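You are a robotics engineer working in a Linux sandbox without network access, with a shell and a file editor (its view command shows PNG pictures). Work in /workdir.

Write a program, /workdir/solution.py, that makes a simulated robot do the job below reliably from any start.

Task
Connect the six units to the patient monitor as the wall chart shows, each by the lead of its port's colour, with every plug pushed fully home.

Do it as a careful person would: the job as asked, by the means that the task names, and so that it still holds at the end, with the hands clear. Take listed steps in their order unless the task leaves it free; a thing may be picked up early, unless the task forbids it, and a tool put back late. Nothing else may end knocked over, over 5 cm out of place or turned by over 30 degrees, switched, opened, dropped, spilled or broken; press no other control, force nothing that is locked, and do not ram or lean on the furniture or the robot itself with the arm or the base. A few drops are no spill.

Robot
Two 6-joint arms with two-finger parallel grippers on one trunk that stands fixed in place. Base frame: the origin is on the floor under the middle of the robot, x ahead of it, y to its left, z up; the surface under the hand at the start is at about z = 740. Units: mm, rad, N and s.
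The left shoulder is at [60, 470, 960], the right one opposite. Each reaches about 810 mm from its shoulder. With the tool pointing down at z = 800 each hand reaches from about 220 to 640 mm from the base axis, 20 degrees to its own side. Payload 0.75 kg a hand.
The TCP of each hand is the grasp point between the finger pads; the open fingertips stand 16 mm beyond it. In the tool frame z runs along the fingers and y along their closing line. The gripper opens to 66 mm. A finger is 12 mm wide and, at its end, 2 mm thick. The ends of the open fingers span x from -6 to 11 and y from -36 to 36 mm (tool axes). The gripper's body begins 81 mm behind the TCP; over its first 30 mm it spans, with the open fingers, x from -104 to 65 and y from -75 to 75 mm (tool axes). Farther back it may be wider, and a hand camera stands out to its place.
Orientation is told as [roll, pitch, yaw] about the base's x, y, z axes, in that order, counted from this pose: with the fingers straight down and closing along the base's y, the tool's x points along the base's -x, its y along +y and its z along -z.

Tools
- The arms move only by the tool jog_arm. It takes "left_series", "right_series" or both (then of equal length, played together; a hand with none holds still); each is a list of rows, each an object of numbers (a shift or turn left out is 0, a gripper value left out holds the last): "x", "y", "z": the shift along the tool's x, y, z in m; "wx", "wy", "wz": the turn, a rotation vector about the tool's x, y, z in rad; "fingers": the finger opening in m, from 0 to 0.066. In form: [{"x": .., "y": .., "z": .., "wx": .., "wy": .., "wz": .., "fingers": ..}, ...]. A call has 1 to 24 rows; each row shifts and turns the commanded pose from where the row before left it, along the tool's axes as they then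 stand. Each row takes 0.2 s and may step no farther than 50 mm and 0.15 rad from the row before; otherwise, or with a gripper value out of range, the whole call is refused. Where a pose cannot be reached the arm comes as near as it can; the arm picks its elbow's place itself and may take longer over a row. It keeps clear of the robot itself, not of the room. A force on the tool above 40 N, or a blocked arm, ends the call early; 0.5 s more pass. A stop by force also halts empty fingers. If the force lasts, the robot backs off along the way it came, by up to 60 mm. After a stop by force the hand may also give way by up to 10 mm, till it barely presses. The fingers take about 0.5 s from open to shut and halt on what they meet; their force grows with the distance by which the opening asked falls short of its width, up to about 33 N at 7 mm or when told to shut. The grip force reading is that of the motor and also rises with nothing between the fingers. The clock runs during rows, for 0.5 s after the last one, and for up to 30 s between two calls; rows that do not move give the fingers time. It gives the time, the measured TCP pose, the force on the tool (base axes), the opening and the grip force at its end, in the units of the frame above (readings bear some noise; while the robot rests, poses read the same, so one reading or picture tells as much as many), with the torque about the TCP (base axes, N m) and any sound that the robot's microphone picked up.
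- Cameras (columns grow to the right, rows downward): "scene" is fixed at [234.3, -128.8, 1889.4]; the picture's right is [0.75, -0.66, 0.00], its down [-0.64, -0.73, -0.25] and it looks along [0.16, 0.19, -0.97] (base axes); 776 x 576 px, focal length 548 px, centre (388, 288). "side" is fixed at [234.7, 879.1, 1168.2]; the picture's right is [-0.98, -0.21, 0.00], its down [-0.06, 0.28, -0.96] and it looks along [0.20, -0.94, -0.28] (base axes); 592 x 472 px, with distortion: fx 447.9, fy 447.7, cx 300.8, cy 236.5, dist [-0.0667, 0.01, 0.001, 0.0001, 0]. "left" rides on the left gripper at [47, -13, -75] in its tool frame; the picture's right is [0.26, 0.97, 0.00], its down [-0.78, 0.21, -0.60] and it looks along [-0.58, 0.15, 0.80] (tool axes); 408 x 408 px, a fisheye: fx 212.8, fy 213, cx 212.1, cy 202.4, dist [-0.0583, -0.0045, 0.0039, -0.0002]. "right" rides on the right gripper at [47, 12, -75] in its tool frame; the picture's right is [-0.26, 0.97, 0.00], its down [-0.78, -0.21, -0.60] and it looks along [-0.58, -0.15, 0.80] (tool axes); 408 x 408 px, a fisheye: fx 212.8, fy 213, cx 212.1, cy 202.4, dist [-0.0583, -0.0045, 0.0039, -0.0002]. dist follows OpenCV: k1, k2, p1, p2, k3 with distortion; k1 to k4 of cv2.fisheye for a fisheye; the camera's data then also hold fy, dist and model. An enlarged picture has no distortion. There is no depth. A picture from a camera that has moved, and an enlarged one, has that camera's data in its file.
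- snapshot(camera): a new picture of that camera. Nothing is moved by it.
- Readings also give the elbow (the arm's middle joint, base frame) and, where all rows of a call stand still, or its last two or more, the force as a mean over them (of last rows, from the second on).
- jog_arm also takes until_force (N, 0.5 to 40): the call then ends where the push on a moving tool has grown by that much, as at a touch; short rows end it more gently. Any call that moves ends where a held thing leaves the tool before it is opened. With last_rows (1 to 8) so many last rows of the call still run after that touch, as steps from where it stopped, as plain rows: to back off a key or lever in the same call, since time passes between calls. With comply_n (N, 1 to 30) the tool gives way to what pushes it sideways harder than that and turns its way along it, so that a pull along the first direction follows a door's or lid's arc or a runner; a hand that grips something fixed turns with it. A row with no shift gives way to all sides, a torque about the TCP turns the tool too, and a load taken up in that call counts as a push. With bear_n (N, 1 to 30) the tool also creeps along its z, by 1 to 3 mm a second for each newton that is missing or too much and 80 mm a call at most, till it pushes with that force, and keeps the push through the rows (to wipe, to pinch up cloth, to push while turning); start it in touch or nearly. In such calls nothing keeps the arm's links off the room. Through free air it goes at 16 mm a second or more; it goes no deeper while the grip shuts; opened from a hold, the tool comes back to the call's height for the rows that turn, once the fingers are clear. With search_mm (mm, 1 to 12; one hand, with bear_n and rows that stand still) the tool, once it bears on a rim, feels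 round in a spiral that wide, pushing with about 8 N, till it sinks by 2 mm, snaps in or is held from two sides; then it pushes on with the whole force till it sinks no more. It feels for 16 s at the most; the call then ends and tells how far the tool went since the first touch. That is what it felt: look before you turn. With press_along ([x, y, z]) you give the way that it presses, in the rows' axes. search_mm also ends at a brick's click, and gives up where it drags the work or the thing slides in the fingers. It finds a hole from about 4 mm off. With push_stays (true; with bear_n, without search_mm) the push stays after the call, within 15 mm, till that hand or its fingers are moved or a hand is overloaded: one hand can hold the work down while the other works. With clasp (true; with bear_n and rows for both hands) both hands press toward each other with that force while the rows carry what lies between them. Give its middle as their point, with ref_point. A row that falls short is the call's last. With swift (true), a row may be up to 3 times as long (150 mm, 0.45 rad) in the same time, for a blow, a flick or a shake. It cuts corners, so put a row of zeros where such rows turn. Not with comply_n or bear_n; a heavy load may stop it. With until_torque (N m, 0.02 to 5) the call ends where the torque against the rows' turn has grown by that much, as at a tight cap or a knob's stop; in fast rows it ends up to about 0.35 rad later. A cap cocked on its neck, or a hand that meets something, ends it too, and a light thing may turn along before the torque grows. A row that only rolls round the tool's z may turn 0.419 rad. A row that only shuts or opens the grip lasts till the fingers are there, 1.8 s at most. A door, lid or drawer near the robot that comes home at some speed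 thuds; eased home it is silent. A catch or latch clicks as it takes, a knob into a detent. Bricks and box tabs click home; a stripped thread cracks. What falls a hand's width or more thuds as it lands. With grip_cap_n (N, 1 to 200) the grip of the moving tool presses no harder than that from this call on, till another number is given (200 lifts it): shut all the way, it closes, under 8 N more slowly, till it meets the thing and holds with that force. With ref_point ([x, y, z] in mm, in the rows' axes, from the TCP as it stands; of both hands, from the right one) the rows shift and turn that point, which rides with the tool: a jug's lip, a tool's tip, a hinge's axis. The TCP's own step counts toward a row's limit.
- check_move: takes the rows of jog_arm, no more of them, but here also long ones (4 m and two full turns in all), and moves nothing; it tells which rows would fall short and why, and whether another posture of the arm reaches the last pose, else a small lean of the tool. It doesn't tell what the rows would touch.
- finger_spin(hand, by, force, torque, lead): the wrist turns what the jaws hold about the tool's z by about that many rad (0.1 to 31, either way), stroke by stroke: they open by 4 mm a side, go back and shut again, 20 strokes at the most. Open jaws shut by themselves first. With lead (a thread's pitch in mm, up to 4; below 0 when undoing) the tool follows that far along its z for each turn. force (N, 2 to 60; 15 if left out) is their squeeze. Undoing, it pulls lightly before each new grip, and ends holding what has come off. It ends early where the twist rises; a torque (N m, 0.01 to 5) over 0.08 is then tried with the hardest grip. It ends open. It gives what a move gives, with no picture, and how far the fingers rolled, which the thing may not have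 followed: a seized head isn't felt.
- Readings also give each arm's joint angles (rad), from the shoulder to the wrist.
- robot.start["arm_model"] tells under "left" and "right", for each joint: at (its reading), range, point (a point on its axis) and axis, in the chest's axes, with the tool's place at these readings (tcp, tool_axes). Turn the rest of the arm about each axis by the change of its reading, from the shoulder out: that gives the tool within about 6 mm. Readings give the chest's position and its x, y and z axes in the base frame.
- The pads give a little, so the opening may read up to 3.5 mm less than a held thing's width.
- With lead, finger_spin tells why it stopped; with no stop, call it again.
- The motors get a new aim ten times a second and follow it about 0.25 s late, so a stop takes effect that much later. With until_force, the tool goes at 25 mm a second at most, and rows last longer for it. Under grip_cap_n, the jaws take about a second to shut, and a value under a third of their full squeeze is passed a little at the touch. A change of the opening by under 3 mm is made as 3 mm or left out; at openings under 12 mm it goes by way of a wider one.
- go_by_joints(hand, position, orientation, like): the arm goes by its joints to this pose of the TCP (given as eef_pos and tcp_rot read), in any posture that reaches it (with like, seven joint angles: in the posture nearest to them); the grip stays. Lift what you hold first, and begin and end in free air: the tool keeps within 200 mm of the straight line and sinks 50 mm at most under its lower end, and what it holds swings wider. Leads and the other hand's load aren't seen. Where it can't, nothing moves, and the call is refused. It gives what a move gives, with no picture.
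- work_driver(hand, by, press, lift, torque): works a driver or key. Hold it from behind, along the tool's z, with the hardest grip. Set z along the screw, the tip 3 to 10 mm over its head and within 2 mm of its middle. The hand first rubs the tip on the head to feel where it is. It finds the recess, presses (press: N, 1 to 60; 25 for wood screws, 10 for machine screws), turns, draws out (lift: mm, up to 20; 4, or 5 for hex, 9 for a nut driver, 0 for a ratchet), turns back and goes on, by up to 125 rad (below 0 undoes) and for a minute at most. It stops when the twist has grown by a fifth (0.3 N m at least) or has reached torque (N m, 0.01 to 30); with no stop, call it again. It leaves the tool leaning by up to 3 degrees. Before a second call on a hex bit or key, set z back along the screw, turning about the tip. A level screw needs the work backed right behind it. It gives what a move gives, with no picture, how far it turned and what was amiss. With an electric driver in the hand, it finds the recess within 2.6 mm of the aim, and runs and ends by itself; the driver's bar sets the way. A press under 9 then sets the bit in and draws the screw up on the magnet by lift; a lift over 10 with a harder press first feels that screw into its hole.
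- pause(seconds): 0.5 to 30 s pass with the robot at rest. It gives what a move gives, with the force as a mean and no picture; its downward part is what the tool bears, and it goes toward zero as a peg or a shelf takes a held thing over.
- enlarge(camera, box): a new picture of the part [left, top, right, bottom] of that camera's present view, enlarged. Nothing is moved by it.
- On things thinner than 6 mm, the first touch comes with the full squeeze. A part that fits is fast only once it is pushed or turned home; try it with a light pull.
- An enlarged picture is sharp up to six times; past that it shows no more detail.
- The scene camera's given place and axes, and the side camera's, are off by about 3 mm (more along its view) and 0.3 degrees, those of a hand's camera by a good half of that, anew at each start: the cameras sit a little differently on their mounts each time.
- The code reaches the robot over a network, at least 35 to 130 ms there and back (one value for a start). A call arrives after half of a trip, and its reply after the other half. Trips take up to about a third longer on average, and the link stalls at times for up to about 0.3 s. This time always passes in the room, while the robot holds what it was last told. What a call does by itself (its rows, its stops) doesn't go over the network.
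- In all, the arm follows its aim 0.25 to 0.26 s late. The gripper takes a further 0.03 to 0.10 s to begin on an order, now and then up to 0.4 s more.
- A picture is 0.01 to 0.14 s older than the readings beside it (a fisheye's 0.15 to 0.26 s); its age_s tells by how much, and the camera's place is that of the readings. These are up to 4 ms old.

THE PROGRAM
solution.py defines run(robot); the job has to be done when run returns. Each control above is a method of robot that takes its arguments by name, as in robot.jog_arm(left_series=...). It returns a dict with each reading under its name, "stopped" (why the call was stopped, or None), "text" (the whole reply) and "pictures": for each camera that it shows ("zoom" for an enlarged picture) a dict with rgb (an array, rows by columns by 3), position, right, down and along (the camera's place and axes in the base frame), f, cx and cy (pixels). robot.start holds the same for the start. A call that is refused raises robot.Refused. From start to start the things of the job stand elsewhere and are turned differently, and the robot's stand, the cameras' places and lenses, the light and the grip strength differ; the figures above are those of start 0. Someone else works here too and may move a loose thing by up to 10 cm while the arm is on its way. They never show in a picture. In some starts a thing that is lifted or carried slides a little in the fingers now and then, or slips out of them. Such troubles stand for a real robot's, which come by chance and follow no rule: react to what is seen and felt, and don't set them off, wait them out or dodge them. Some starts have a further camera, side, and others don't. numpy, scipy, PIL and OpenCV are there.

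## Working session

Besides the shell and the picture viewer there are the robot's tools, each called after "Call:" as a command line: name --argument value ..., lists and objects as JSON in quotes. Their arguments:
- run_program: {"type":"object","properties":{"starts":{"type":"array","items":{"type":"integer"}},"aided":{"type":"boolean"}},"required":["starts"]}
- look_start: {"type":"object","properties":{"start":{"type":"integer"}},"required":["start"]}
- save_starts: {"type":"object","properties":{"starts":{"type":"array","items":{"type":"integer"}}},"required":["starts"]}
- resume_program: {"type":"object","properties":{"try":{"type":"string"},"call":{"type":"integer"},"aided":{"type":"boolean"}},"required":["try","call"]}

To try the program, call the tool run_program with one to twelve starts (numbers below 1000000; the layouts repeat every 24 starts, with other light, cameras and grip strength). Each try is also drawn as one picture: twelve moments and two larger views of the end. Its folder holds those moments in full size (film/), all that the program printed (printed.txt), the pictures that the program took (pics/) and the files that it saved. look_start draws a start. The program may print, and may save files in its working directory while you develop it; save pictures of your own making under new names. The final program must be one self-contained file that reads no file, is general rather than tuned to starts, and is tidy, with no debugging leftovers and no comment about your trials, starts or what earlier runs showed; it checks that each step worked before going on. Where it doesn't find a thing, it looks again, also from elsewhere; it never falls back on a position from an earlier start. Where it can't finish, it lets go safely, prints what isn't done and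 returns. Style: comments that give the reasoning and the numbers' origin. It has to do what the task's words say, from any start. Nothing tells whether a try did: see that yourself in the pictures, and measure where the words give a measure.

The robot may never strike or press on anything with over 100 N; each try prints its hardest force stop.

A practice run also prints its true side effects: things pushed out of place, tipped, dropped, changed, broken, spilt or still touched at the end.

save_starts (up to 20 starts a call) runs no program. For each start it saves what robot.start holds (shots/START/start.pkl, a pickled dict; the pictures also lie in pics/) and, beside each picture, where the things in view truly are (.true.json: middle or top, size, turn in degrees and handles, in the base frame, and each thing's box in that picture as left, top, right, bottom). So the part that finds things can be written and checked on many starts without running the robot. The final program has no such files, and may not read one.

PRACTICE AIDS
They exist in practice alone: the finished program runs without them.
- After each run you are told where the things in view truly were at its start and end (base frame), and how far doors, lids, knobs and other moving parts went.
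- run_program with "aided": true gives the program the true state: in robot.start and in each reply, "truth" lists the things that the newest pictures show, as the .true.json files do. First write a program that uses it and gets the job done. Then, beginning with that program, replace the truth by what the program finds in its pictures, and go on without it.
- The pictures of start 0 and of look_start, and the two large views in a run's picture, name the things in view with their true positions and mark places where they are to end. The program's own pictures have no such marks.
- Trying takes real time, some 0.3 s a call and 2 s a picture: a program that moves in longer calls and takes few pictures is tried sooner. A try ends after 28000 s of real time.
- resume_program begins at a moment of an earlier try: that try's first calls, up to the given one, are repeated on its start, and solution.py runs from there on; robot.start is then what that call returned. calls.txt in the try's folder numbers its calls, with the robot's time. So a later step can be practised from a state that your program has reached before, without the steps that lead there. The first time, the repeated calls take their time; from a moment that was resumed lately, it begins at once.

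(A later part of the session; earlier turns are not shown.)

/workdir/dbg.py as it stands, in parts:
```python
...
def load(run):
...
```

```bash
cd /workdir && cat src/m7_job.py exp/log.py exp/common.py exp/e11.py
```

```text
from m6_ways import *

# ---------------------------------------------------------------- the job
AIMS = ((0, 0), (0, 0), (0, 1.5), (0, -1.5))  # mm off the port's middle, try by try
# A tip that has found its hole slides in by 4 mm before its catch resists; the green one by 8, a jack by 12.
FOUND = {'yellow': 6., 'red': 2., 'blue': 2., 'green': 4., 'black': 2., 'orange': 6.}


class Cramped(Trouble):
    """Something lies where the fingers have to go."""


def fuse(T, cov, fit):
    """The belief (T, cov) after a fit that started from it."""
    info, pull = fit.evidence()
    cov = np.linalg.inv(np.linalg.inv(cov) + info)
    return nudge(T, cov @ (pull + info @ offset(T, fit.pose))), cov


def close(A, B, shift, angle):
    d = offset(A, B)
    return norm(d[:3]) < shift and norm(d[3:]) < angle


def between_pads(held):
    """The pads centre a plug and turn it along themselves."""
    axis = held[:3, 0]
    return frame(turn(np.cross(axis, unit(axis * [1, 0, 1]))) @ held[:3, :3], held[:3, 3] * [1, 0, 1])


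class Job(Leads):
    def prepare(self):
        for arm in self.arms:
            arm.command(PARK)
        for arm in self.arms:
            self.calibrate(arm)
        for side in (-1, 1):
            self.find_units(side)

    def back_up_devices(self):
        """Of the units on one side, those that stand farthest out go first, as they are in the way of the others."""
        self.attempt(self.back_up_monitor) or self.attempt(self.find_device, 'blue', 'monitor') and self.attempt(self.back_up_monitor)
        for colour in sorted(COLOURS, key=lambda colour: (self.devices[colour][1, 3] * self.busy.side < 0,
                                                          -self.slack(colour))):
            note('slack', colour, '%.0f' % self.slack(colour))  # DEV
            if self.slack(colour) > 8:
                self.attempt(self.back_up, colour)

    def order(self):
        """The leads in the order that disturbs the others least: a lead drags the plugs that lie in its loop, and
        its cable comes to hang over those that lie between it and its ports."""
        fits = {colour: [] for colour in COLOURS}
        for y in self.busy.side * np.array([360, 120, -120, -360]):
            self.overlook(y)
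            for colour in COLOURS:
                self.spot_plugs(colour, fits[colour])

        def within(points, other):
            hull = cv2.convexHull(np.float32(points)[:, :2].copy())
            return sum(ramp(cv2.pointPolygonTest(hull, T[:2, 3].tolist(), True), -25, 0) for T in self.loose[other])

        harm = {}
        for colour, other in itertools.permutations(COLOURS, 2):
            length = 150 if TIP[colour] > 20 else 250  # of the lead, laid double
            loop = [apply(T, [x, 0, 0]) for T in self.loose[colour] for x in (0, -length)]
            span = [apply(self.port(colour, name), [x, 0, 0]) for name in (colour, 'monitor') for x in (0, -130)]
            harm[colour, other] = within(loop + span, other) + (within(loop, other) if loop else 0)
        note('harm', {a[:3] + '>' + b[:3]: round(float(h), 1) for (a, b), h in harm.items() if h})  # DEV
        return min(itertools.permutations(('orange', 'yellow', 'blue', 'red', 'black', 'green')),
                   key=lambda order: round(sum(harm[pair] for pair in itertools.combinations(order, 2)), 1))

    def hover(self, colour, plug, way):
        """Goes over a plug and gives its pose as seen from there; a look from straight above cannot tell its roll."""
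        self.travel(way.arm, way.q, opening=way.grip.opening(plug))
        fit = fit_loose(way.arm.view(plug[:3, 3], 40), colour, plug, self.behind_seats)
        note('standoff', fit.hits, '%.2f' % fit.share, eul(inv(plug) @ fit.pose).round(1), eul(fit.pose).round())  # DEV
        if fit.share < .6 or fit.hits < 45:
            raise Trouble(f'the {colour} plug is no longer where it was')
        return fit

    def grasp(self, colour, fit, way):
        arm, grip = way.arm, way.grip
        plug, cov = fuse(fit.pose, spread(3, 3, 2, .1, .1, .1), fit)
        arm.glide(shifted(grip.pose(plug, self.table), 12 * grip.leaning(plug)[:3, 2]), rest=2)
        fit = Fit(arm.view(plug[:3, 3], 26), plug, cov + spread(.7, .7, .7, .015, .015, .015), plug_model(colour))
        note('near', fit.hits, '%.2f' % fit.share, eul(inv(plug) @ fit.pose).round(1), eul(fit.pose).round(1))  # DEV
        if fit.share > .5:
            plug = fit.pose
        tool = grip.pose(plug, self.table)
        for _ in range(2):
            arm.creep(tool)
            if close(arm.pose, tool, 1.3, .03):
                break
        note('grip off', eul(inv(plug) @ arm.pose @ inv(tool) @ plug).round(1))  # DEV
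        if arm.pose[2, 3] > tool[2, 3] + 5:
            raise Cramped(f'the fingers cannot get down beside the {colour} plug')
        held = between_pads(inv(arm.pose) @ plug)
        arm.grip(0)
        note('shut', arm.opening, 'of %.1f' % grip.width)  # DEV
        # The pads give by 1.3 mm; a body that is taken over its corners may roll onto its faces.
        if not (11.5 if grip.across else 15.5) < arm.opening < grip.width + .8:
            raise Cramped(f'the fingers shut on {arm.opening:.0f} mm, not on the {colour} plug alone')
        arm.held = held
        self.loose[colour] = [T for T in self.loose[colour] if norm((T - plug)[:3, 3]) > 15]

    def inspect(self, arm, colour):
        """Sees how the plug now sits in the fingers; gives whether that is much as it was."""
        view, before = arm.view(apply(arm.pose, arm.held[:3, 3]), 28), arm.held
        rolls = [0] if close(before, squared(before, 0), 1, .06) else np.radians([0, -12, 12, -24, 24, -36, 36])
        fit = max((fit_held(view, colour, rolled(before, roll)) for roll in rolls), key=lambda fit: fit.share)
        note('in hand', fit.hits, '%.2f' % fit.share, eul(inv(arm.held) @ inv(view.tool) @ fit.pose).round(1), arm.opening)  # DEV
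        if arm.opening < 11 or fit.share < .6:
            raise Trouble(f'the {colour} plug is not seen in the fingers')
        arm.held = inv(view.tool) @ fit.pose
        return close(before, arm.held, 3, .05)

    def carry(self, arm, colour, held, goal, onward):
        """The plug never sits quite as planned, so the way may come 4 mm closer to things than the plan did."""
        path = (self.carry_path(arm, colour, arm.q, held, goal, onward)
                or self.carry_path(arm, colour, arm.q, held, goal, onward, 4))
        if not path:
            raise Trouble(f'no free way for the {colour} plug')
        arm.swing(path, stride=30, rest=3)

    def let_go(self, arm):
        arm.relax()
        arm.grip(max(RELEASE_OPENING, min(arm.opening + 6, 40)))
        arm.held = None
        arm.glide(raised(along(arm.pose, 0, 0, -25), 25), rest=2)

    def lay_down(self, arm, colour, spot):
        self.carry(arm, colour, *self.landing(arm.held, spot))
        self.inspect(arm, colour)
        held, _, (spot,) = self.landing(arm.held, spot)
        arm.glide(spot @ inv(held), rest=2)
        self.let_go(arm)
        self.loose[colour].append(spot)

    def sight_port(self, arm, colour, name):
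        def covered(view, P):
            T = inv(view.tool @ arm.held)
            return self.behind_seats(view, P) | (crosses_box(apply(T, view.eye), apply(T, P), [0, 0, 0], BODY + 1) < 1)
        for side in (0, 18, -36):  # the cable may hang across the plate
            if side:
                arm.glide(raised(along(arm.pose, 0, side), 5), rest=3)
            view = arm.view(self.port(colour, name)[:3, 3], 60 if name == 'monitor' else 40)
            if self.sight(view, colour, name, 30, covered):
                return
        raise Trouble(f'the {colour} port of the {label(name)} was not seen')

    def press(self, push, colour, name):
        """Pushes a plug in, harder whenever it stalls. Gives 'home' at its snap, 'missed' where its tip stands on
        the plate, else 'stuck'."""
        # A unit that stands askew bears on the rail by one corner; a push towards that corner does not turn it.
        skew = wrap(yaw_of(push.line) - yaw_of(self.devices['monitor']))
        slant = -HALF_WIDTH / DEPTH * np.sign(skew) * ramp(abs(skew), .02, .06)
        note('skew %.1f' % np.degrees(skew))  # DEV
        force, length = 2, 4
        while force < 31 and norm(push.arm.force) < 36 and push.tip[0] < 100:
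            made = push.step(length, force, slant)
            if 'snap' in push.arm.reply['text']:
                push.step(.5, force, slant)
                return 'home'
            if made < 1.2 and force > 2 and push.tip[0] < FOUND[colour] + (force > 15):
                return 'missed'
            force, length = (force + (5 if force < 15 else 3), 1.5) if made < 1.5 else (force, 4 if force < 12 else 2)
        return 'stuck'

    def leave(self, push, colour, name):
        """Lets go of a plug in its port; a tip that went deeper than it is long has slid the device."""
        self.devices[name] = along(self.devices[name], max(0, push.tip[0] - TIP[colour] - 1.5))
        self.home.add((colour, name))
        self.let_go(push.arm)

    def plug_in(self, arm, colour, name):
        for aim in AIMS:
            for _ in range(3):
                self.carry(arm, colour, *self.approach(arm, arm.held, colour, name))
                if self.inspect(arm, colour):
                    break
            self.sight_port(arm, colour, name)
            save(self)  # DEV
            nose = along(for_port(colour, arm.held), BODY[0] + TIP[colour])
            push = Push(arm, nose, along(self.port(colour, name), 0, *aim))
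            push.line_up((GAP, 19, 14, 10, 6, 2))
            outcome = self.press(push, colour, name)
            note(outcome.upper(), colour, name, push.tip.round(1))  # DEV
            if outcome != 'missed':  # pulling back now would drag the device along
                self.leave(push, colour, name)
                return outcome == 'home' or self.check(colour, name)
            arm.view(apply(arm.pose, arm.held[:3, 3]), 40)  # DEV
            push.withdraw(GAP)
        raise Trouble(f'the {colour} plug did not go into the {label(name)}')

    def check(self, colour, name):
        """Looks whether a plug sits against its plate. One that stands off is pushed again; one that is gone is no
        longer counted."""
        for _ in range(2):
            view = self.find_device(colour, name, self.behind_seats)
            seat = along(self.port(colour, name), -BODY[0])
            fit = fit_seated(view, colour, seat)
            gap = -offset(seat, fit.pose)[0]
            note('CHECK', colour, name, fit.hits, '%.2f' % fit.share, eul(inv(seat) @ fit.pose).round(1))  # DEV
            if fit.share > .5 and gap < 2.5:
                return
        if DRY:  # DEV
            return  # DEV
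        self.home.discard((colour, name))
        if fit.share > .5:
            self.push_again(colour, name, fit)

    def push_again(self, colour, name, fit):
        self.task = colour, name
        for way, _ in self.grasps(fit.pose, [grip._replace(clear=4) for grip in plugging_grips(colour, fit.pose, name)]):
            self.travel(way.arm, way.q, opening=way.grip.opening(fit.pose))
            self.grasp(colour, fit, way)
            nose = along(way.arm.held, BODY[0] + TIP[colour])
            tip = way.arm.pose @ nose
            push = Push(way.arm, nose, along(tip, -offset(self.port(colour, name), tip)[0]))
            outcome = self.press(push, colour, name)
            note('AGAIN', outcome)  # DEV
            return self.leave(push, colour, name)

    def pairs(self, colour, plugs):
        """(plug, device) in the order to be tried. A lead lies as a U and ends as one, so the left plug belongs in
        the left port. The monitor's plug lies nearer the devices; if it goes first, the two strands never cross."""
        names = [name for name in ('monitor', colour) if (colour, name) not in self.home]
        if len(plugs) < 2:
            return [(plugs[0], name) for name in names]
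        a, b = plugs
        a_is_left = np.cross((a + b)[:3, 0], (a - b)[:3, 3])[2] > 0
        monitor_is_left = self.devices['monitor'][1, 3] > self.devices[colour][1, 3]
        return list(zip(plugs if a_is_left == monitor_is_left else plugs[::-1], names))

    def connect(self, colour, cramped):
        """Takes one of a lead's plugs to its port; or, where it cannot go there as it lies, to a better spot."""
        if (colour, 'monitor') in self.home:
            self.find_device(colour, colour)
            if self.slack(colour) > 8:
                self.back_up(colour)
        for plug, name in self.pairs(colour, self.locate(colour)):
            self.task = colour, name
            for _ in range(3):
                way = (not cramped and self.way_in(colour, plug, name)
                       or self.way_round(colour, plug, name, 6 if cramped else 1.5))
                if not way:
                    break
                note('WAY' if way.spot is None else 'ROUND', colour, name, eul(plug).round(), way.arm.hand, np.round(way.grip), way.q, '' if way.spot is None else eul(way.spot).round())  # DEV
                fit = self.hover(colour, plug, way)
                if close(plug, fit.pose, 10, .17):
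                    self.grasp(colour, fit, way)
                    way.arm.glide(raised(way.arm.pose, 45))
                    if way.spot is None:
                        return self.plug_in(way.arm, colour, name)
                    return self.lay_down(way.arm, colour, way.spot)
                plug = fit.pose
        raise Trouble(f'the {colour} plug lies out of reach')

    def recover(self):
        """Frees the hand after trouble: a plug that is still held is laid on the open table."""
        arm = self.busy
        arm.relax()
        if arm.held is not None and arm.opening > 11:
            colour, name = self.task
            tip = apply(inv(self.port(colour, name)) @ arm.pose @ arm.held, [BODY[0] + TIP[colour], 0, 0])
            if tip[0] > FOUND[colour] + 2:
                self.home.add(self.task)
                self.let_go(arm)
                return self.check(colour, name)
            for spot in itertools.islice(self.spots(colour, arm.pose @ arm.held, name), 25):
                if self.carry_path(arm, colour, arm.q, *self.landing(arm.held, spot)):
                    return self.lay_down(arm, colour, spot)
        if arm.pose[2, 3] < self.table + 60 or arm.held is not None:
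            self.let_go(arm)

    def attempt(self, step, *arguments):
        """Whether a step went through; if not, the trouble is kept and the hand freed."""
        try:
            self.trouble = None
            step(*arguments)
        except Trouble as trouble:
            trouble_seen(self, trouble)  # DEV
            self.trouble = trouble
            for _ in range(3):
                try:
                    self.recover()
                    break
                except Trouble as further:
                    print('While freeing the hand:', further)
        return self.trouble is None

    def work(self, order):
        for colour in order:
            self.trouble, troubles = None, 0
            for _ in range(8):
                if len(self.seats(colour)) < 2 and troubles < 3:
                    save(self)  # DEV
                    troubles += not self.attempt(self.connect, colour, isinstance(self.trouble, Cramped))


DRY = True  # DEV
import pickle,time,traceback,os,io
np.set_printoptions(precision=2,suppress=True,linewidth=200)
class Log:
    def __init__(s,robot): s.robot=robot;s.log=[('start',{},robot.start)];s.start=robot.start;s.Refused=robot.Refused;s.t=0
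    def __getattr__(s,n):
        if n.startswith('__'): raise AttributeError(n)
        def f(**k):
            t=time.time();r=getattr(s.robot,n)(**k);s.t+=time.time()-t;s.log.append((n,k,r));return r
        return f
    def save(s):
        for _,_,r in s.log:
            for p in r.get('pictures',{}).values(): p['rgb']=None
        pickle.dump(s.log,open('log.pkl','wb'))
ROBOT=None
def run(robot):
    global ROBOT
    ROBOT=robot=Log(robot);t=time.time()
    try: main(robot)
    finally:
        robot.save();print('calls',len(robot.log)-1,'real %.0f s, in calls %.0f s'%(time.time()-t,robot.t))
def eul(T): return np.r_[T[:3,3],np.degrees(Rotation.from_matrix(T[:3,:3]).as_euler('xyz'))]
def fromeul(e): return frame(Rotation.from_euler('xyz',np.radians(e[3:])).as_matrix(),e[:3])
BASE=0
def N(): return len(ROBOT.log)-1+BASE
def note(*a):
    with open('notes.txt','a') as f: print(N(),*a,file=f)

def save(B):
    for a in B.arms: a.robot=None
    class P(pickle.Pickler):
        def persistent_id(s,o): return 'BASE' if isinstance(o,np.ndarray) and o.dtype==np.float32 and o.size>100000 and o is not getattr(getattr(B,'survey',0),'rgb',0) else o.__name__ if isinstance(o,type) and globals().get(o.__name__) is o and o.__module__==Arm.__module__ else None
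    P(open('state_%d.pkl'%N(),'wb')).dump(B);note('saved')
    r=[r for _,_,r in ROBOT.log if 'left_eef_pos' in r][-1];pickle.dump((r['time'],np.add(r['left_eef_pos'],r['right_eef_pos'])),open('state_%d.key'%N(),'wb'))
    for a in B.arms: a.robot=ROBOT
def restore(run,n):
    global BASE
    class U(pickle.Unpickler):
        def persistent_load(s,p): return globals()[p]
    B=U(open('/workdir/runs/%s/state_%d.pkl'%(run,n),'rb')).load();BASE=n
    for a in B.arms: a.robot=ROBOT
    return B
def extra(r): return [l for l in r['text'].split('\n') if l and not l.startswith(('left_','right_','time','chest','left joints allow','right joints allow','stops so far'))]
class Abort(Exception): pass
LIMIT=[6]
def trouble_seen(B,t):
    note('TROUBLE',t);print(N(),t);LIMIT[0]-=1
    if LIMIT[0]<=0:
        B.busy.view();raise Abort
def prepare(robot):
    B=Job(robot)
    for a in B.arms: a.command(PARK)
    for a in B.arms:
        B.calibrate(a);B.park(a)
    for a in B.arms:
        B.use(a);B.find_units(a)
    save(B);return B
def say(A,P,col,tag):
    note(tag,eul(inv(P)@along(A.pose@A.held,14+TIP[col])).round(1),'F',(P[:3,:3].T@A.force).round(0),A.opening,*extra(A.reply))
def raw(A,rows,**k):
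    A.read(ROBOT.jog_arm(**{A.hand+'_series':rows},**k));A.aim=A.readings.copy()
def watch(P,start=0,cam='side'):
    c=pickle.load(open('/workdir/shots/%d/start.pkl'%start,'rb'))['pictures'][cam]
    X=apply(inv(camera_pose(c)),apply(P,[-10,0,0]));u,v=X[:2]/X[2]*c['f']+[c['cx'],c['cy']]
    ROBOT.enlarge(camera=cam,box=[int(u-49),int(v-39),int(u+49),int(v+39)])
def upto(B,col,name):
    plugs=sorted(B.locate(col),key=lambda T:T[0,3])
    for plug in plugs[::-1 if name=='monitor' else 1]:
        way=B.way_in(col,plug,name)
        if way: break
    A=way[0];B.pick(col,plug,*way);B.inspect(A,col);B.carry(A,col,*B.approach(A,A.held,col,name));B.inspect(A,col);B.sight_port(A,col,name);save(B);return A
def again(robot):
    """the saved state that belongs to the moment this run resumes at"""
    import glob
    best=None
    for f in sorted(glob.glob('/workdir/runs/*/state_*.key')):
        k=pickle.load(open(f,'rb'))
        d=abs(k[0]-robot.start['time'])+np.abs(np.array(k[1])-robot.start['left_eef_pos']-np.array(robot.start['right_eef_pos'])).sum()
        if best is None or d<=best[0]: best=d,f
    f=best[1];print('restored',f[14:],'%.1f'%best[0]);return restore(f.split('/')[-2],int(f.split('_')[-1][:-4]))
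def main(robot):
    if robot.start['time']>1: B=again(robot)
    else:
        B=Job(robot);B.prepare();save(B)
    try:
        if not hasattr(B,'sequence'):
            B.survey=None;B.loose={c:[] for c in COLOURS};B.back_up_devices();B.sequence=B.order();note('ORDER',B.sequence)
        for _ in range(2): B.work(B.sequence)
        save(B)
        for k in sorted(B.home,key=lambda k:B.port(*k)[1,3]): B.attempt(B.check,*k)
        for y in (-300,0,300): B.overlook(y)
        B.travel(B.busy,PARK)
    except Abort: pass
    finally: print('home',len(B.home))
```

```bash
cd /workdir && cat rec.py sv.py nt.sh ed.py build.py t19.py; ls runs | tail -30; df -h . | tail -1
```

```text
"""offline access to a run: Rec(run).view(call) / .state(call) with the classes of src/"""
import sys,pickle,glob,re,copy,cv2,numpy as np
from mont import mont
src=''.join(re.sub(r'^from (\w+) import \*\n+','',open(f).read(),flags=re.M)+'\n' for f in sorted(glob.glob('/workdir/src/m*.py'))+['/workdir/exp/log.py'])
open('/tmp/all_src.py','w').write(src);exec(compile(src,'/tmp/all_src.py','exec'))
def note(*a): pass
class U(pickle.Unpickler):
    def persistent_load(s,p): return globals()[p]
class Rec:
    def __init__(s,run):
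        s.dir=f'/workdir/runs/{run}';s.log=pickle.load(open(s.dir+'/log.pkl','rb'))
        m=re.search(r'restored (\S+)/state_(\d+)',open(s.dir+'/printed.txt').read());s.base=int(m.group(2)) if m else 0
        s.states={int(f.split('_')[-1][:-4]):f for f in glob.glob(s.dir+'/state_*.pkl')}
        if m: s.states.setdefault(s.base,f'/workdir/runs/{m.group(1)}/state_{s.base}.pkl')
        s.notes=[l.rstrip('\n') for l in open(s.dir+'/notes.txt')]
    def calls(s,pattern): return [int(l.split()[0]) for l in s.notes if re.search(pattern,l)]
    def state(s,n): return U(open(s.states[max([k for k in s.states if k<=n] or [min(s.states)])],'rb')).load()
    def colour(s,n): return [l.split()[2] for l in s.notes if re.match(r'\d+ (WAY|ROUND)',l) and int(l.split()[0])<=n][-1]
    def at(s,n):
        B=s.state(n);r=[r for _,_,r in s.log[:n-s.base+1] if 'left_eef_pos' in r][-1]
        for a in B.arms: a.read(r)
        return B
    def picture(s,n):
        p=dict(list(s.log[n-s.base][2]['pictures'].values())[0])
        if p['rgb'] is None:
            fs=sorted(glob.glob(s.dir+'/pics/*.png'),key=lambda f:int(f.split('/')[-1].split('_')[0]))
            after=sum(len(r.get('pictures',{})) for _,_,r in s.log[n-s.base:]);p['rgb']=cv2.imread(fs[-after])[:,:,::-1]
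        if p['rgb'].ndim<3: p['rgb']=cv2.imdecode(p['rgb'],1)
        return p
    def view(s,n,B=None):
        B=B or s.at(n);return View(s.picture(n),B.arms[s.log[n-s.base][1]['camera']=='right'])
def draw(view,fit=None,text='',w=408,gamma=.7,P=None):
    im=(255*np.clip(view.rgb[:,:,::-1]/220,0,1)**gamma).astype(np.uint8);k=w/im.shape[1];im=cv2.resize(im,None,fx=k,fy=k,interpolation=cv2.INTER_CUBIC)
    dot=lambda p,c:cv2.circle(im,tuple(np.clip((np.array(p)+.5)*k*8-4,-9999,99999).astype(int).tolist()),int(8*max(1,k*.7)),c,-1,cv2.LINE_AA,3)
    if fit is not None and hasattr(fit,'debug'):
        Q,edges,normals,good,seen=fit.debug
        for p,e,n,g,s in zip(view.project(apply(fit.pose,Q)),edges,normals,good,seen):
            dot(p,(255,128,0) if not s else (0,255,0) if g and abs((p-e)@n)<1.5 else (255,0,255))
    for p in [] if P is None else view.project(P): dot(p,(255,255,0))
    im=im[::-1,::-1].copy();cv2.putText(im,text,(4,16),0,.5,(0,0,0),3);cv2.putText(im,text,(4,16),0,.5,(0,255,255),1);return im
"""sv.py cols width RUN:[calls] ...: surveys as plans centred on given y (call or (call,y))"""
from rec import *
def plan_of(R,n,yc,w,half=250):
    v=R.view(n)
    if yc is None: yc=v.on_level(v.c[None],745)[0,1]
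    y,x=np.meshgrid(np.arange(yc+half,yc-half,-1.),np.arange(580,170,-1.));uv=v.project(np.stack([x,y,745+0*x],-1))
    im=(255*np.clip(v.sample(uv,v.rgb)[:,:,::-1]*v.inside(uv)[...,None]/235,0,1)**.8).astype(np.uint8)
    im=cv2.resize(im,(w,w*410//(2*half)),interpolation=cv2.INTER_AREA);cv2.putText(im,'%s %d y=%d'%(R.dir[-7:],n,yc),(4,14),0,.45,(0,255,255),1);return im
ims=[]
for a in sys.argv[3:]:
    run,cs=a.split(':');R=Rec(run);have=[i+R.base for i,(n,k,r) in enumerate(R.log) if n=='snapshot' and k['camera'] in SHOULDER]
    for c in eval(cs):
        c,y=c if isinstance(c,tuple) else (c,None)
        ims.append(plan_of(R,max(h for h in have if h<=c),y,int(sys.argv[2])))
mont(ims,int(sys.argv[1]),'v/a.png')
#!/bin/bash
# nt.sh RUN from to [extra grep -v pattern]
awk -v a=$2 -v b=${3:-99999} '$1>=a && $1<=b' runs/$1/notes.txt | grep -v "  gap \|saved\|skew\|grip off${4:+\\|$4}" | sed 's/\[ */[/g; s/ *\]/]/g; s/\. / /g; s/\.\]/]/g; s/  */ /g' | cut -c1-170
def sub(f,a,b,n=1):
    f='/workdir/src/'+f if '/' not in f else '/workdir/'+f
    s=open(f).read();assert s.count(a)==n,(f,s.count(a),a[:60]);open(f,'w').write(s.replace(a,b))
def cut(f,a,b,new):
    f='/workdir/src/'+f if '/' not in f else '/workdir/'+f
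    s=open(f).read();i=s.index(a);j=s.index(b,i) if b else len(s);open(f,'w').write(s[:i]+new+s[j:])
"""python3 build.py            -> final solution.py
   python3 build.py EXP        -> src + exp/log.py + exp/EXP.py (EXP defines main(robot))"""
import sys,re,glob
files=sorted(glob.glob('src/m*.py'))
if len(sys.argv)>1: files+=['exp/log.py']+['exp/%s.py'%e for e in sys.argv[1:]]
out=''
for f in files:
    s=open(f).read()
    s=re.sub(r'^from (\w+) import \*\n+','',s,flags=re.M)
    if len(sys.argv)==1: s=re.sub(r'^.*# DEV\n','',s,flags=re.M)
    out+=s.rstrip('\n')+'\n\n\n'
open('solution.py','w').write(out.rstrip('\n')+'\n')
compile(out,'solution.py','exec')
print(len(out.split('\n')),'lines')
from rec import *
import time
for s in map(int,sys.argv[1:]):
    R=Rec('027_start%d'%s);B=R.state(9999)
    yaw=np.median([yaw_of(T) for T in B.devices.values()]);F=upright(B.devices['monitor'][:3,3],yaw)
    xs={n:apply(inv(F)@T,[[110,-34,0],[110,34,0]])[:,0].max() for n,T in B.devices.items()};far=max(xs.values())
    for n in COLOURS: B.devices[n]=along(B.devices[n],far-xs[n])
    B.devices['monitor']=along(F,far-110);B.loose=B.found;B.clutter=lambda c,spots:np.zeros(len(spots))
    print('start',s,eul(B.devices['monitor']).round())
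    for c in COLOURS:
        if not B.found.get(c): continue
        for p,n in B.pairs(c,B.found[c][:2]):
            t=time.time();w=B.way_in(c,p,n) or B.way_round(c,p,n,1.5)
            if not w or w.spot is not None: print('  ',c,n,eul(p)[[0,1,5]].round(),w and (w.arm.hand,tuple(w.grip),eul(w.spot)[[0,1,5]].round()),'%.1fs'%(time.time()-t))
026_start0
027_start1
027_start10
027_start11
027_start12
027_start2
027_start3
027_start4
027_start5
027_start6
027_start7
027_start8
027_start9
028_start7
029_start1
030_start1
031_start0
031_start1
031_start5
031_start8
032_start0
032_start1
032_start5
032_start8
033_start0
033_start1
033_start10
033_start2
033_start5
033_start8
/dev/vda        252G  3.6G   78G   5% /
```

```bash
cd /workdir && ls runs/033_start5 | head -20; ls runs/033_start5/film | head -30; ls shots | head -30; cat mont.py; cat plan_view.py
```

```text
calls.txt
film
film.png
log.pkl
notes.txt
pics
printed.txt
solution.py
state_185.key
state_185.pkl
state_204.key
state_204.pkl
state_222.key
state_222.pkl
state_255.key
state_255.pkl
state_267.key
state_267.pkl
state_279.key
state_279.pkl
00_0s.png
01_45s.png
02_71s.png
03_117s.png
04_168s.png
05_210s.png
06_292s.png
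07_363s.png
08_505s.png
09_691s.png
10_767s.png
11_872s.png
0
1
10
11
12
13
14
15
16
17
18
19
2
20
21
22
23
3
4
5
6
7
8
9
import sys, numpy as np, cv2
def mont(ims, cols, out, w=None):
    if w: ims=[cv2.resize(i,(w,int(i.shape[0]*w/i.shape[1])),interpolation=cv2.INTER_AREA if w<i.shape[1] else cv2.INTER_CUBIC) for i in ims]
    H=max(i.shape[0] for i in ims); W=max(i.shape[1] for i in ims)
    rows=(len(ims)+cols-1)//cols
    M=np.zeros((rows*H,cols*W,3),np.uint8)
    for k,i in enumerate(ims):
        M[k//cols*H:k//cols*H+i.shape[0],k%cols*W:k%cols*W+i.shape[1]]=i
    cv2.imwrite(out,M)
if __name__=='__main__':
    out,cols,w=sys.argv[1],int(sys.argv[2]),int(sys.argv[3])
    mont([cv2.imread(f) for f in sys.argv[4:]],cols,out,w or None)
"""rectified plan of the scene camera at height z, with estimated devices: plan_view.py z start..."""
import sys,pickle,glob,cv2,numpy as np
from mont import mont
exec(open('solution.py').read())
def load(run,k=0):
    f=sorted(glob.glob(f'runs/{run}/state_*.pkl'),key=lambda s:int(s.split('_')[-1][:-4]))[k]
    class U(pickle.Unpickler):
        def persistent_load(s,p): return globals()[p]
    return U(open(f,'rb')).load()
if __name__=='__main__':
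    z=float(sys.argv[1]);ims=[]
    for run in sys.argv[2:]:
        B=load(run);c=pickle.load(open(f'runs/{run}/log.pkl','rb'))[0][2]['pictures']['scene']
        y,x=np.meshgrid(np.arange(650,-650,-1.),np.arange(800,150,-1.));P=np.stack([x,y,z+0*x],-1)
        X=apply(inv(camera_pose(c)),P);uv=(X[...,:2]/X[...,2:]*c['f']+[c['cx'],c['cy']]).astype(np.float32)
        im=cv2.remap(c['rgb'][:,:,::-1].copy(),uv,None,cv2.INTER_CUBIC)
        for n,T in B.devices.items():
            w=120 if n=='monitor' else 34
            p=apply(T,[[0,-w,0],[0,w,0],[110,w,0],[110,-w,0]]);cv2.polylines(im,[np.c_[650-p[:,1],800-p[:,0]].astype(np.int32)],True,(255,0,255),1)
        cv2.putText(im,run,(5,20),0,.7,(0,255,255),2);ims.append(cv2.resize(im,(1000,500),interpolation=cv2.INTER_AREA))
    mont(ims,2,'v/a.png')
```

View /workdir/start0/pics/000_scene.png

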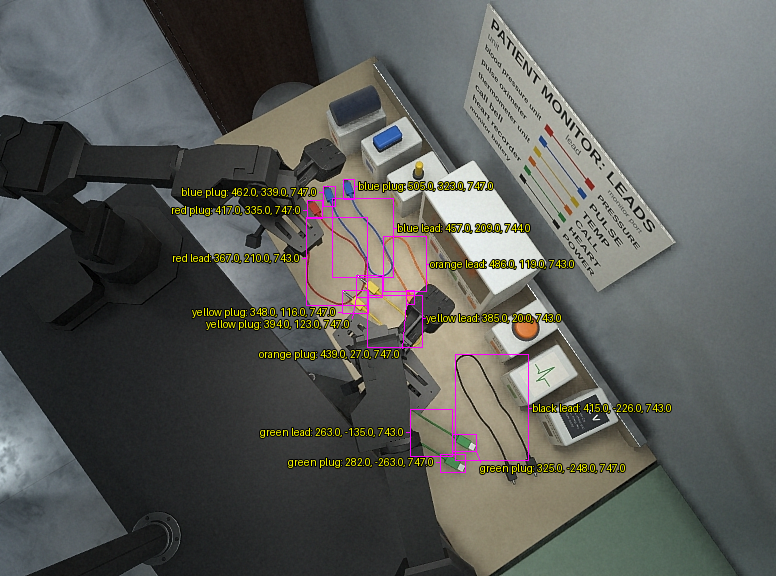

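View /workdir/start0/pics/000_side.png

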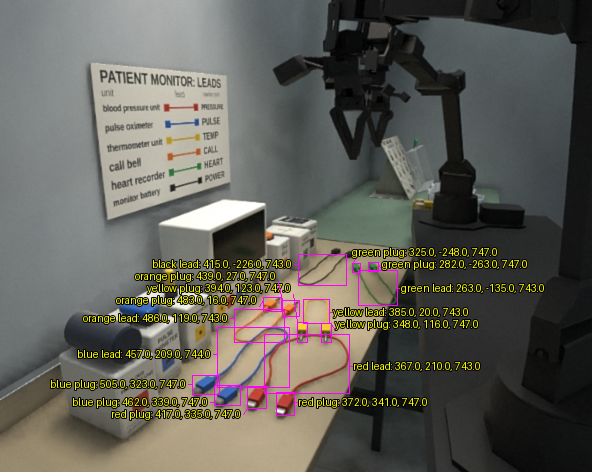

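```bash
cd /workdir; ls shots/0 shots/0/pics; python3 - <<'E'
import json,glob
j=json.load(open('shots/0/pics/000_scene.true.json'))
print(str(j)[:700])
for s in range(24):
    seen={}
    for f in glob.glob(f'shots/{s}/pics/*.true.json'):
        j=json.load(open(f))
        L=j if isinstance(j,list) else j.get('things',j)
        for t in L:
            if 'plug' in t['name']:
                p=t.get('middle') or t.get('top') or t.get('centre')
                seen[(t['name'][:3],round(p[0]),round(p[1]))]=t
    print(s,' '.join('%s(%d,%d,%d)'%(*k,((t.get('turn',t.get('turn_deg',t.get('yaw_deg',0)))+90+180)%360-180)) for k,t in sorted(seen.items())))
E
```

```text
shots/0:
pics
start.pkl

shots/0/pics:
000_left.json
000_left.png
000_left.true.json
000_right.json
000_right.png
000_right.true.json
000_scene.json
000_scene.png
000_scene.true.json
000_side.json
000_side.png
000_side.true.json
{'time_s': 0.0, 'things': [{'name': 'red lead', 'centre': [367.0, 210.0, 743.0], 'corners': [[369.0, 319.0, 747.0], [318.0, 136.0, 742.0], [395.0, 139.0, 742.0], [414.0, 313.0, 747.0]], 'top_z': 747.0, 'box': [306, 217, 367, 305]}, {'name': 'red plug', 'centre': [372.0, 341.0, 747.0], 'size': [18.0, 14.0, 49.0], 'yaw': -7.0, 'tilt': 90, 'foot_top_z': [740.0, 754.0]}, {'name': 'red plug', 'centre': [417.0, 335.0, 747.0], 'size': [18.0, 14.0, 49.0], 'yaw': -7.0, 'tilt': 90, 'foot_top_z': [740.0, 754.0], 'box': [307, 200, 322, 218]}, {'name': 'blue lead', 'centre': [457.0, 209.0, 744.0], 'corners': [[454.0, 318.0, 747.0], [424.0, 127.0, 743.0], [459.0, 121.0, 746.0], [497.0, 302.0, 747.0]], 'to
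0 blu(462,339,90) blu(505,323,90) gre(282,-263,90) gre(325,-248,90) ora(439,27,90) ora(483,16,90) red(372,341,90) red(417,335,90) yel(348,116,90) yel(394,123,90)
1 blu(384,332,90) blu(429,342,90) gre(298,-416,90) gre(343,-425,90) ora(342,-10,90) ora(388,-10,90) red(395,494,90) red(438,510,90) yel(304,120,90) yel(350,120,90)
2 blu(304,372,90) blu(350,375,90) gre(343,-418,90) gre(390,-437,90) ora(383,-45,90) ora(428,-54,90) red(221,225,90) red(262,246,90) yel(279,-154,90) yel(326,-105,90)
3 blu(409,266,90) blu(451,285,90) gre(212,-360,90) gre(258,-367,90) ora(398,28,90) ora(443,35,90) red(392,451,90) red(437,460,90) yel(277,34,90) yel(317,11,90)
4 blu(429,323,90) blu(472,341,90) gre(210,-418,90) gre(251,-438,90) ora(406,63,90) ora(443,36,90) red(407,459,90) red(453,458,90) yel(271,123,90) yel(316,114,90)
5 blu(458,384,90) blu(499,365,90) gre(284,-446,90) gre(327,-462,90) ora(388,-13,90) ora(434,-11,90) red(362,353,90) red(397,323,90) yel(297,106,90) yel(339,88,90)
6 blu(356,439,90) blu(401,449,90) gre(357,-374,90) gre(398,-394,90) ora(401,136,90) ora(447,146,90) red(360,591,90) red(401,569,90) yel(233,62,90) yel(310,89,90)
7 blu(450,303,90) blu(492,285,90) gre(350,-300,90) gre(387,-279,90) ora(425,-8,90) ora(470,-4,90) red(326,326,90) red(370,339,90) yel(352,102,90) yel(398,107,90)
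8 blu(372,321,90) blu(415,337,90) gre(324,-345,90) gre(370,-337,90) ora(419,41,90) ora(459,20,90) red(263,481,90) red(308,492,90) yel(299,-28,90) yel(336,-1,90)
9 blu(312,239,90) blu(358,239,90) gre(366,-450,90) gre(412,-443,90) ora(421,-27,90) ora(462,-7,90) red(212,201,90) red(256,213,90) yel(274,14,90) yel(319,25,90)
10 blu(430,170,90) blu(472,158,90) gre(298,-596,90) gre(344,-598,90) ora(384,-195,90) ora(424,-218,90) red(347,187,90) red(392,227,90) yel(287,-127,90) yel(329,-145,90)
11 blu(339,335,90) blu(384,325,90) gre(453,-536,90) gre(499,-530,90) ora(381,-140,90) ora(419,-114,90) red(211,305,90) red(256,299,90) yel(280,3,90) yel(325,-6,90)
12 blu(322,290,90) blu(368,272,90) gre(342,-363,90) gre(388,-363,90) ora(399,9,90) ora(443,21,90) red(221,284,90) red(262,308,90) yel(254,19,90) yel(299,30,90)
13 blu(344,330,90) blu(385,311,90) gre(484,-443,90) gre(526,-464,90) ora(420,-60,90) ora(466,-64,90) red(263,257,90) red(308,249,90) yel(288,-40,90) yel(334,-45,90)
14 blu(384,343,90) blu(427,359,90) gre(362,-308,90) gre(403,-310,90) ora(438,-106,90) ora(482,-92,90) red(248,398,90) red(294,390,90) yel(318,-28,90) yel(384,-47,90)
15 blu(472,440,90) blu(509,412,90) gre(297,-215,90) gre(341,-229,90) ora(389,-36,90) ora(435,-42,90) red(519,521,90) red(561,540,90) yel(347,142,90) yel(392,131,90)
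16 blu(312,331,90) blu(348,360,90) gre(275,-240,90) gre(317,-222,90) ora(396,0,90) ora(442,8,90) red(286,511,90) red(329,496,90) yel(266,20,90) yel(309,35,90)
17 blu(473,149,90) blu(519,142,90) gre(352,-582,90) gre(390,-609,90) ora(413,-73,90) ora(457,-84,90) red(456,377,90) red(497,356,90) yel(274,-155,90) yel(318,-140,90)
18 blu(388,387,90) blu(432,397,90) gre(308,-221,90) gre(348,-244,90) ora(403,143,90) ora(445,124,90) red(329,516,90) red(375,509,90) yel(298,61,90) yel(342,76,90)
19 blu(391,405,90) blu(437,404,90) gre(313,-311,90) gre(357,-296,90) ora(427,144,90) ora(473,136,90) red(367,579,90) red(413,581,90) yel(304,143,90) yel(350,144,90)
20 blu(485,267,90) blu(525,244,90) gre(292,-535,90) gre(338,-541,90) ora(370,-93,90) ora(407,-121,90) red(485,393,90) red(528,376,90) yel(284,0,90) yel(330,-7,90)
21 blu(374,288,90) blu(420,288,90) gre(361,-429,90) gre(403,-409,90) ora(416,-70,90) ora(460,-58,90) red(247,263,90) red(292,267,90) yel(302,37,90) yel(348,34,90)
22 blu(319,533,90) blu(364,543,90) gre(357,-142,90) gre(403,-140,90) ora(430,166,90) ora(471,188,90) red(253,376,90) red(290,401,90) yel(317,208,90) yel(363,201,90)
23 blu(279,476,90) blu(323,489,90) gre(381,-305,90) gre(423,-286,90) ora(392,119,90) ora(424,153,90) red(309,555,90) red(354,565,90) yel(285,99,90) yel(330,107,90)
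```

```bash
cd /workdir && for s in 0 1 2 5 8 10; do echo "== $s"; grep -E "^[0-9]+ (WAY|ROUND|TROUBLE|HOME|STUCK|MISSED|ORDER)" runs/033_start$s/notes.txt | sed -E 's/\[ */[/g; s/ *\]/]/g; s/\. / /g; s/\.\]/]/g; s/  */ /g' | awk '{ if ($2=="WAY"||$2=="ROUND") {s=$1" "$2" "substr($3,1,3)" "substr($4,1,3)" "$5" "$6" "$7" "$8" "$9" "$10" "substr($11,1,1)" "$12" "$13" "$14"]"; if ($2=="ROUND") s=s" -> "$22" "$23" "$27; print s} else if ($2=="HOME") printf ""; else print substr($0,1,90)}'; done
```

```text
== 0
157 ORDER ('orange', 'yellow', 'blue', 'red', 'black', 'green')
160 ROUND ora mon [483 27 746 -1 -1 -104] l [30 0 12] -> [385 -79 -39]
163 TROUBLE the left arm was stopped: stopped in row 14 (left hand): the force on the tool
167 ROUND ora mon [482 27 747 -2 -0 -104] r [30 1 12] -> [417 -84 -39]
197 ROUND ora mon [414 -72 745 13 -15 -53] r [20 0 0] -> [382 -97 -39]
200 TROUBLE the orange plug is no longer where it was
227 ROUND ora mon [424 -92 746 -0 -1 -78] r [20 0 0] -> [416 -90 -39]
230 TROUBLE the orange plug is no longer where it was
235 ROUND yel mon [393 116 740 -3 -1 100] l [20 0 0] -> [443 77 21]
252 ROUND yel mon [448 80 745 -1 1 49] l [20 0 0] -> [453 140 51]
270 WAY yel mon [451 139 746 -7 2 72] l [45 0 0]
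307 WAY yel yel [342 107 745 -1 -2 95] l [25 0 0]
345 WAY blu mon [500 326 746 2 0 70] l [45 0 0]
355 TROUBLE no free way for the blue plug
366 WAY blu mon [448 79 747 2 2 -9] l [45 0 0]
397 WAY blu blu [434 247 745 0 1 41] l [25 0 0]
427 WAY red mon [411 338 746 -0 -1 60] l [45 0 0]
457 WAY red red [366 346 746 0 -2 70] l [25 0 0]
488 ROUND bla mon [397 -370 747 -2 -2 -113] r [20 1 0] -> [385 -282 -99]
512 WAY bla mon [385 -284 747 1 -2 76] r [45 0 0]
517 TROUBLE the right arm was stopped: stopped (right hand): the force on the tool passed 
525 WAY bla mon [385 -284 747 -3 -2 -105] r [45 0 0]
558 WAY bla bla [351 -243 748 -3 -2 -80] r [45 0 0]
592 ROUND gre mon [322 -248 742 -5 2 -69] r [20 0 0] -> [376 -135 -69]
609 WAY gre mon [379 -141 739 3 -13 -43] l [45 0 0]
613 WAY gre mon [377 -143 747 0 1 -40] l [45 0 0]
648 WAY gre gre [285 -256 748 -1 1 -100] r [25 0 0]
704 WAY ora mon [424 -24 754 8 28 -44] r [45 0 0]
707 TROUBLE the orange plug is no longer where it was
== 1
171 ORDER ('orange', 'yellow', 'blue', 'red', 'black', 'green')
174 ROUND ora mon [390 1 747 -3 -2 -91] l [45 0 0] -> [391 -59 -7]
196 WAY ora mon [394 -60 747 -0 3 -10] r [45 0 0]
233 ROUND ora ora [299 -124 745 1 -1 -106] r [20 1 0] -> [346 -160 -67]
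252 WAY ora ora [345 -162 747 -3 -2 -80] r [45 0 0]
288 ROUND yel mon [351 109 745 -1 -1 82] l [20 0 0] -> [382 136 53]
305 WAY yel mon [384 132 741 -1 7 62] l [45 0 0]
344 WAY yel yel [327 247 750 -6 13 91] l [35 0 0]
382 WAY blu mon [427 346 746 2 -0 103] l [45 0 0]
415 WAY blu blu [386 319 745 -1 -2 79] l [45 0 0]
446 WAY red mon [434 515 746 2 -0 111] l [45 0 0]
483 WAY red red [382 461 745 -1 -0 112] l [25 0 0]
516 ROUND bla mon [427 -240 748 -2 -1 -101] r [0 0 20] -> [342 -199 -97]
528 TROUBLE the right arm cannot follow a line
536 ROUND bla mon [379 -218 747 -3 -1 -96] r [20 0 0] -> [312 -180 -67]
553 WAY bla mon [315 -178 748 -3 3 -67] r [45 0 0]
578 TROUBLE the right arm was stopped: stopped (right hand): the force on the tool passed 
591 WAY bla bla [389 -160 754 36 28 -95] r [45 0 -36]
602 TROUBLE the black plug is not seen in the fingers
615 WAY gre mon [416 -346 747 -1 0 -43] r [45 0 0]
648 WAY gre gre [326 -300 747 -4 1 -67] r [45 0 0]
684 WAY bla bla [261 -382 751 88 1 -98] r [45 0 -90]
691 TROUBLE no free way for the black plug
700 WAY bla bla [301 -400 750 89 3 -83] r [45 0 -90]
709 TROUBLE no free way for the black plug
723 TROUBLE the black plug lies out of reach
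== 2
188 ORDER ('orange', 'yellow', 'blue', 'red', 'black', 'green')
191 ROUND ora mon [431 -44 746 -1 -1 -102] r [20 1 0] -> [421 -106 -21]
209 WAY ora mon [422 -106 741 1 -1 -39] r [45 0 0]
248 WAY ora ora [433 -200 744 -0 0 -36] r [45 0 0]
286 ROUND yel mon [366 -105 741 -5 -4 114] r [20 0 0] -> [384 -72 -21]
311 ROUND yel mon [367 -81 744 -5 -4 18] r [20 0 0] -> [403 16 9]
332 ROUND yel mon [334 -20 745 -2 -3 30] l [20 0 0] -> [375 -14 9]
335 WAY yel mon [335 -20 748 -15 -0 27] l [45 0 0]
391 TROUBLE no loose yellow plug was found
415 TROUBLE no loose yellow plug was found
441 TROUBLE no loose yellow plug was found
446 ROUND blu mon [347 377 741 -5 1 93] l [20 0 0] -> [379 148 69]
463 ROUND blu mon [435 178 746 -0 0 35] l [45 0 0] -> [386 109 39]
487 ROUND blu mon [391 112 746 -0 -0 13] l [20 0 0] -> [395 52 9]
505 ROUND blu mon [398 52 741 -2 1 -8] l [20 0 0] -> [410 -37 -21]
528 WAY blu mon [409 -40 744 1 6 -25] r [45 0 0]
538 TROUBLE no free way for the blue plug
556 WAY blu mon [419 -88 746 -0 3 -15] r [45 0 0]
566 TROUBLE no free way for the blue plug
581 WAY blu mon [471 -77 745 0 2 -29] r [45 0 0]
617 WAY blu blu [317 217 745 -1 -1 81] l [45 0 0]
667 TROUBLE no loose red plug was found
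== 5
185 ORDER ('orange', 'yellow', 'blue', 'red', 'black', 'green')
188 ROUND ora mon [440 0 747 -1 -1 -89] l [20 0 0] -> [399 -52 -11]
207 ROUND ora mon [416 -59 747 -2 2 -47] r [20 0 0] -> [380 -144 -41]
250 WAY ora mon [387 -129 749 -1 -6 -26] r [45 0 0]
254 TROUBLE the orange plug is no longer where it was
264 WAY ora mon [388 -129 748 -1 3 -26] r [45 0 0]
266 TROUBLE the orange plug is no longer where it was
276 WAY ora mon [387 -129 747 -1 1 -26] r [45 0 0]
278 TROUBLE the orange plug is no longer where it was
282 ROUND yel mon [336 89 745 -1 -2 69] l [20 0 0] -> [367 114 49]
299 WAY yel mon [367 113 743 -0 1 55] l [45 0 0]
337 WAY yel yel [330 196 744 -14 9 88] l [35 0 0]
376 WAY blu mon [502 369 746 2 -1 66] l [45 0 0]
409 WAY blu blu [453 346 743 2 -1 64] l [25 0 0]
441 WAY red mon [400 327 746 0 -2 41] l [45 0 0]
472 WAY red red [366 356 746 1 -2 58] l [25 0 0]
504 WAY bla mon [327 -328 748 -4 -2 -68] r [45 0 0]
530 TROUBLE the right arm was stopped: stopped (right hand): the force on the tool passed 
541 WAY bla bla [286 -345 747 -1 1 -78] r [45 0 0]
577 ROUND gre mon [404 -216 747 -2 1 -108] r [0 0 0] -> [314 -168 -71]
583 TROUBLE the fingers cannot get down beside the green plug
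590 ROUND gre mon [405 -216 747 -4 0 -109] r [45 1 0] -> [314 -168 -71]
594 TROUBLE the right arm was stopped: stopped in row 4 (right hand): the force on the too
== 8
100 ORDER ('orange', 'yellow', 'blue', 'red', 'black', 'green')
103 ROUND ora mon [468 25 747 -2 -1 -119] r [30 1 20] -> [437 -69 -24]
115 TROUBLE the right arm cannot follow a line
155 ROUND ora mon [413 -71 747 -1 1 -60] r [20 0 0] -> [405 -72 -24]
158 ROUND ora mon [410 -69 765 -3 9 -62] r [20 0 0] -> [430 -7 6]
160 TROUBLE the orange plug is no longer where it was
188 WAY ora mon [410 -69 761 7 4 -59] r [45 0 0]
193 TROUBLE the right arm cannot follow a line
200 ROUND yel mon [333 -20 746 1 -1 137] r [20 0 0] -> [392 47 6]
226 WAY yel mon [390 48 750 -5 15 19] l [45 0 0]
258 STUCK yellow monitor [28.1 -0.5 -2]
287 TROUBLE no loose yellow plug was found
299 ROUND yel yel [240 201 736 -0 1 140] l [-25 1 0] -> [276 235 96]
301 ROUND yel yel [242 200 747 -0 0 140] l [-25 1 0] -> [276 234 96]
320 WAY yel yel [275 233 741 -0 8 121] l [45 0 0]
362 ROUND blu mon [417 337 747 3 -2 111] l [20 1 0] -> [401 275 66]
372 TROUBLE the blue plug is not seen in the fingers
384 ROUND blu mon [369 435 743 54 -8 126] l [45 1 -24] -> [390 377 96]
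387 ROUND blu mon [369 432 750 90 -1 124] l [45 1 -60] -> [390 374 96]
397 TROUBLE the left arm cannot follow a line
== 10
129 ORDER ('orange', 'yellow', 'blue', 'red', 'black', 'green')
133 ROUND ora mon [430 -216 746 -2 -1 -121] r [20 1 0] -> [386 -267 -103]
150 ROUND ora mon [391 -255 748 1 4 -140] r [0 1 0] -> [382 -283 -103]
168 ROUND ora mon [381 -284 745 1 -0 -134] r [20 1 0] -> [357 -248 -43]
184 WAY ora mon [381 -186 742 87 3 -45] r [45 0 -90]
192 TROUBLE no free way for the orange plug
199 WAY ora mon [393 -169 750 90 2 -28] r [45 0 -90]
207 TROUBLE no free way for the orange plug
214 ROUND ora mon [399 -153 742 100 7 -21] r [0 1 -78] -> [419 -127 -13]
217 WAY ora mon [396 -155 749 -79 0 -23] r [45 0 90]
254 WAY ora ora [351 -236 756 -67 -14 -55] r [35 0 90]
257 WAY ora ora [353 -237 749 -90 -14 -54] r [45 0 90]
294 WAY yel mon [328 -157 744 -3 -1 67] r [45 0 0]
322 STUCK yellow monitor [22.1 -0.1 -0.6]
335 TROUBLE the yellow plug lies out of reach
347 WAY yel yel [317 88 745 0 -1 102] l [25 0 0]
388 ROUND blu mon [479 154 745 2 0 69] l [20 0 0] -> [468 95 48]
405 ROUND blu mon [473 104 745 2 -0 65] l [20 0 0] -> [433 82 78]
421 WAY blu mon [449 107 745 -1 -0 79] r [45 0 0]
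457 WAY blu blu [427 121 745 1 0 61] l [25 0 0]
490 ROUND red mon [399 224 746 -0 -0 91] l [20 0 0] -> [380 136 78]
507 ROUND red mon [383 163 746 -0 1 101] l [20 0 0] -> [410 126 48]
524 ROUND red mon [417 148 746 0 0 71] l [20 1 0] -> [459 47 78]
543 ROUND red mon [466 97 746 2 9 52] l [20 0 0] -> [438 103 48]
559 ROUND red mon [443 104 743 1 14 55] l [20 0 0] -> [363 60 18]
578 ROUND red mon [358 81 753 3 -18 49] l [20 0 0] -> [405 102 48]
580 WAY red mon [358 82 749 -0 20 51] r [45 0 0]
587 TROUBLE the fingers cannot get down beside the red plug
596 ROUND red mon [359 81 746 -0 1 51] l [20 0 0] -> [405 102 48]
599 ROUND red mon [358 81 750 0 22 51] l [20 0 0] -> [405 102 48]
616 WAY red mon [407 103 746 -1 2 51] r [45 0 0]
620 ROUND red mon [409 104 749 1 18 52] l [20 0 0] -> [381 140 48]
638 ROUND bla mon [382 -416 746 -2 -1 -106] r [20 0 0] -> [373 -353 -72]
645 TROUBLE the fingers cannot get down beside the black plug
652 ROUND bla mon [382 -416 746 -2 2 -105] r [20 0 0] -> [385 -294 -102]
670 ROUND bla mon [412 -341 747 -0 1 -69] r [20 0 0] -> [377 -333 -72]
675 TROUBLE the right arm was stopped: stopped (right hand): the force on the tool passed 
```

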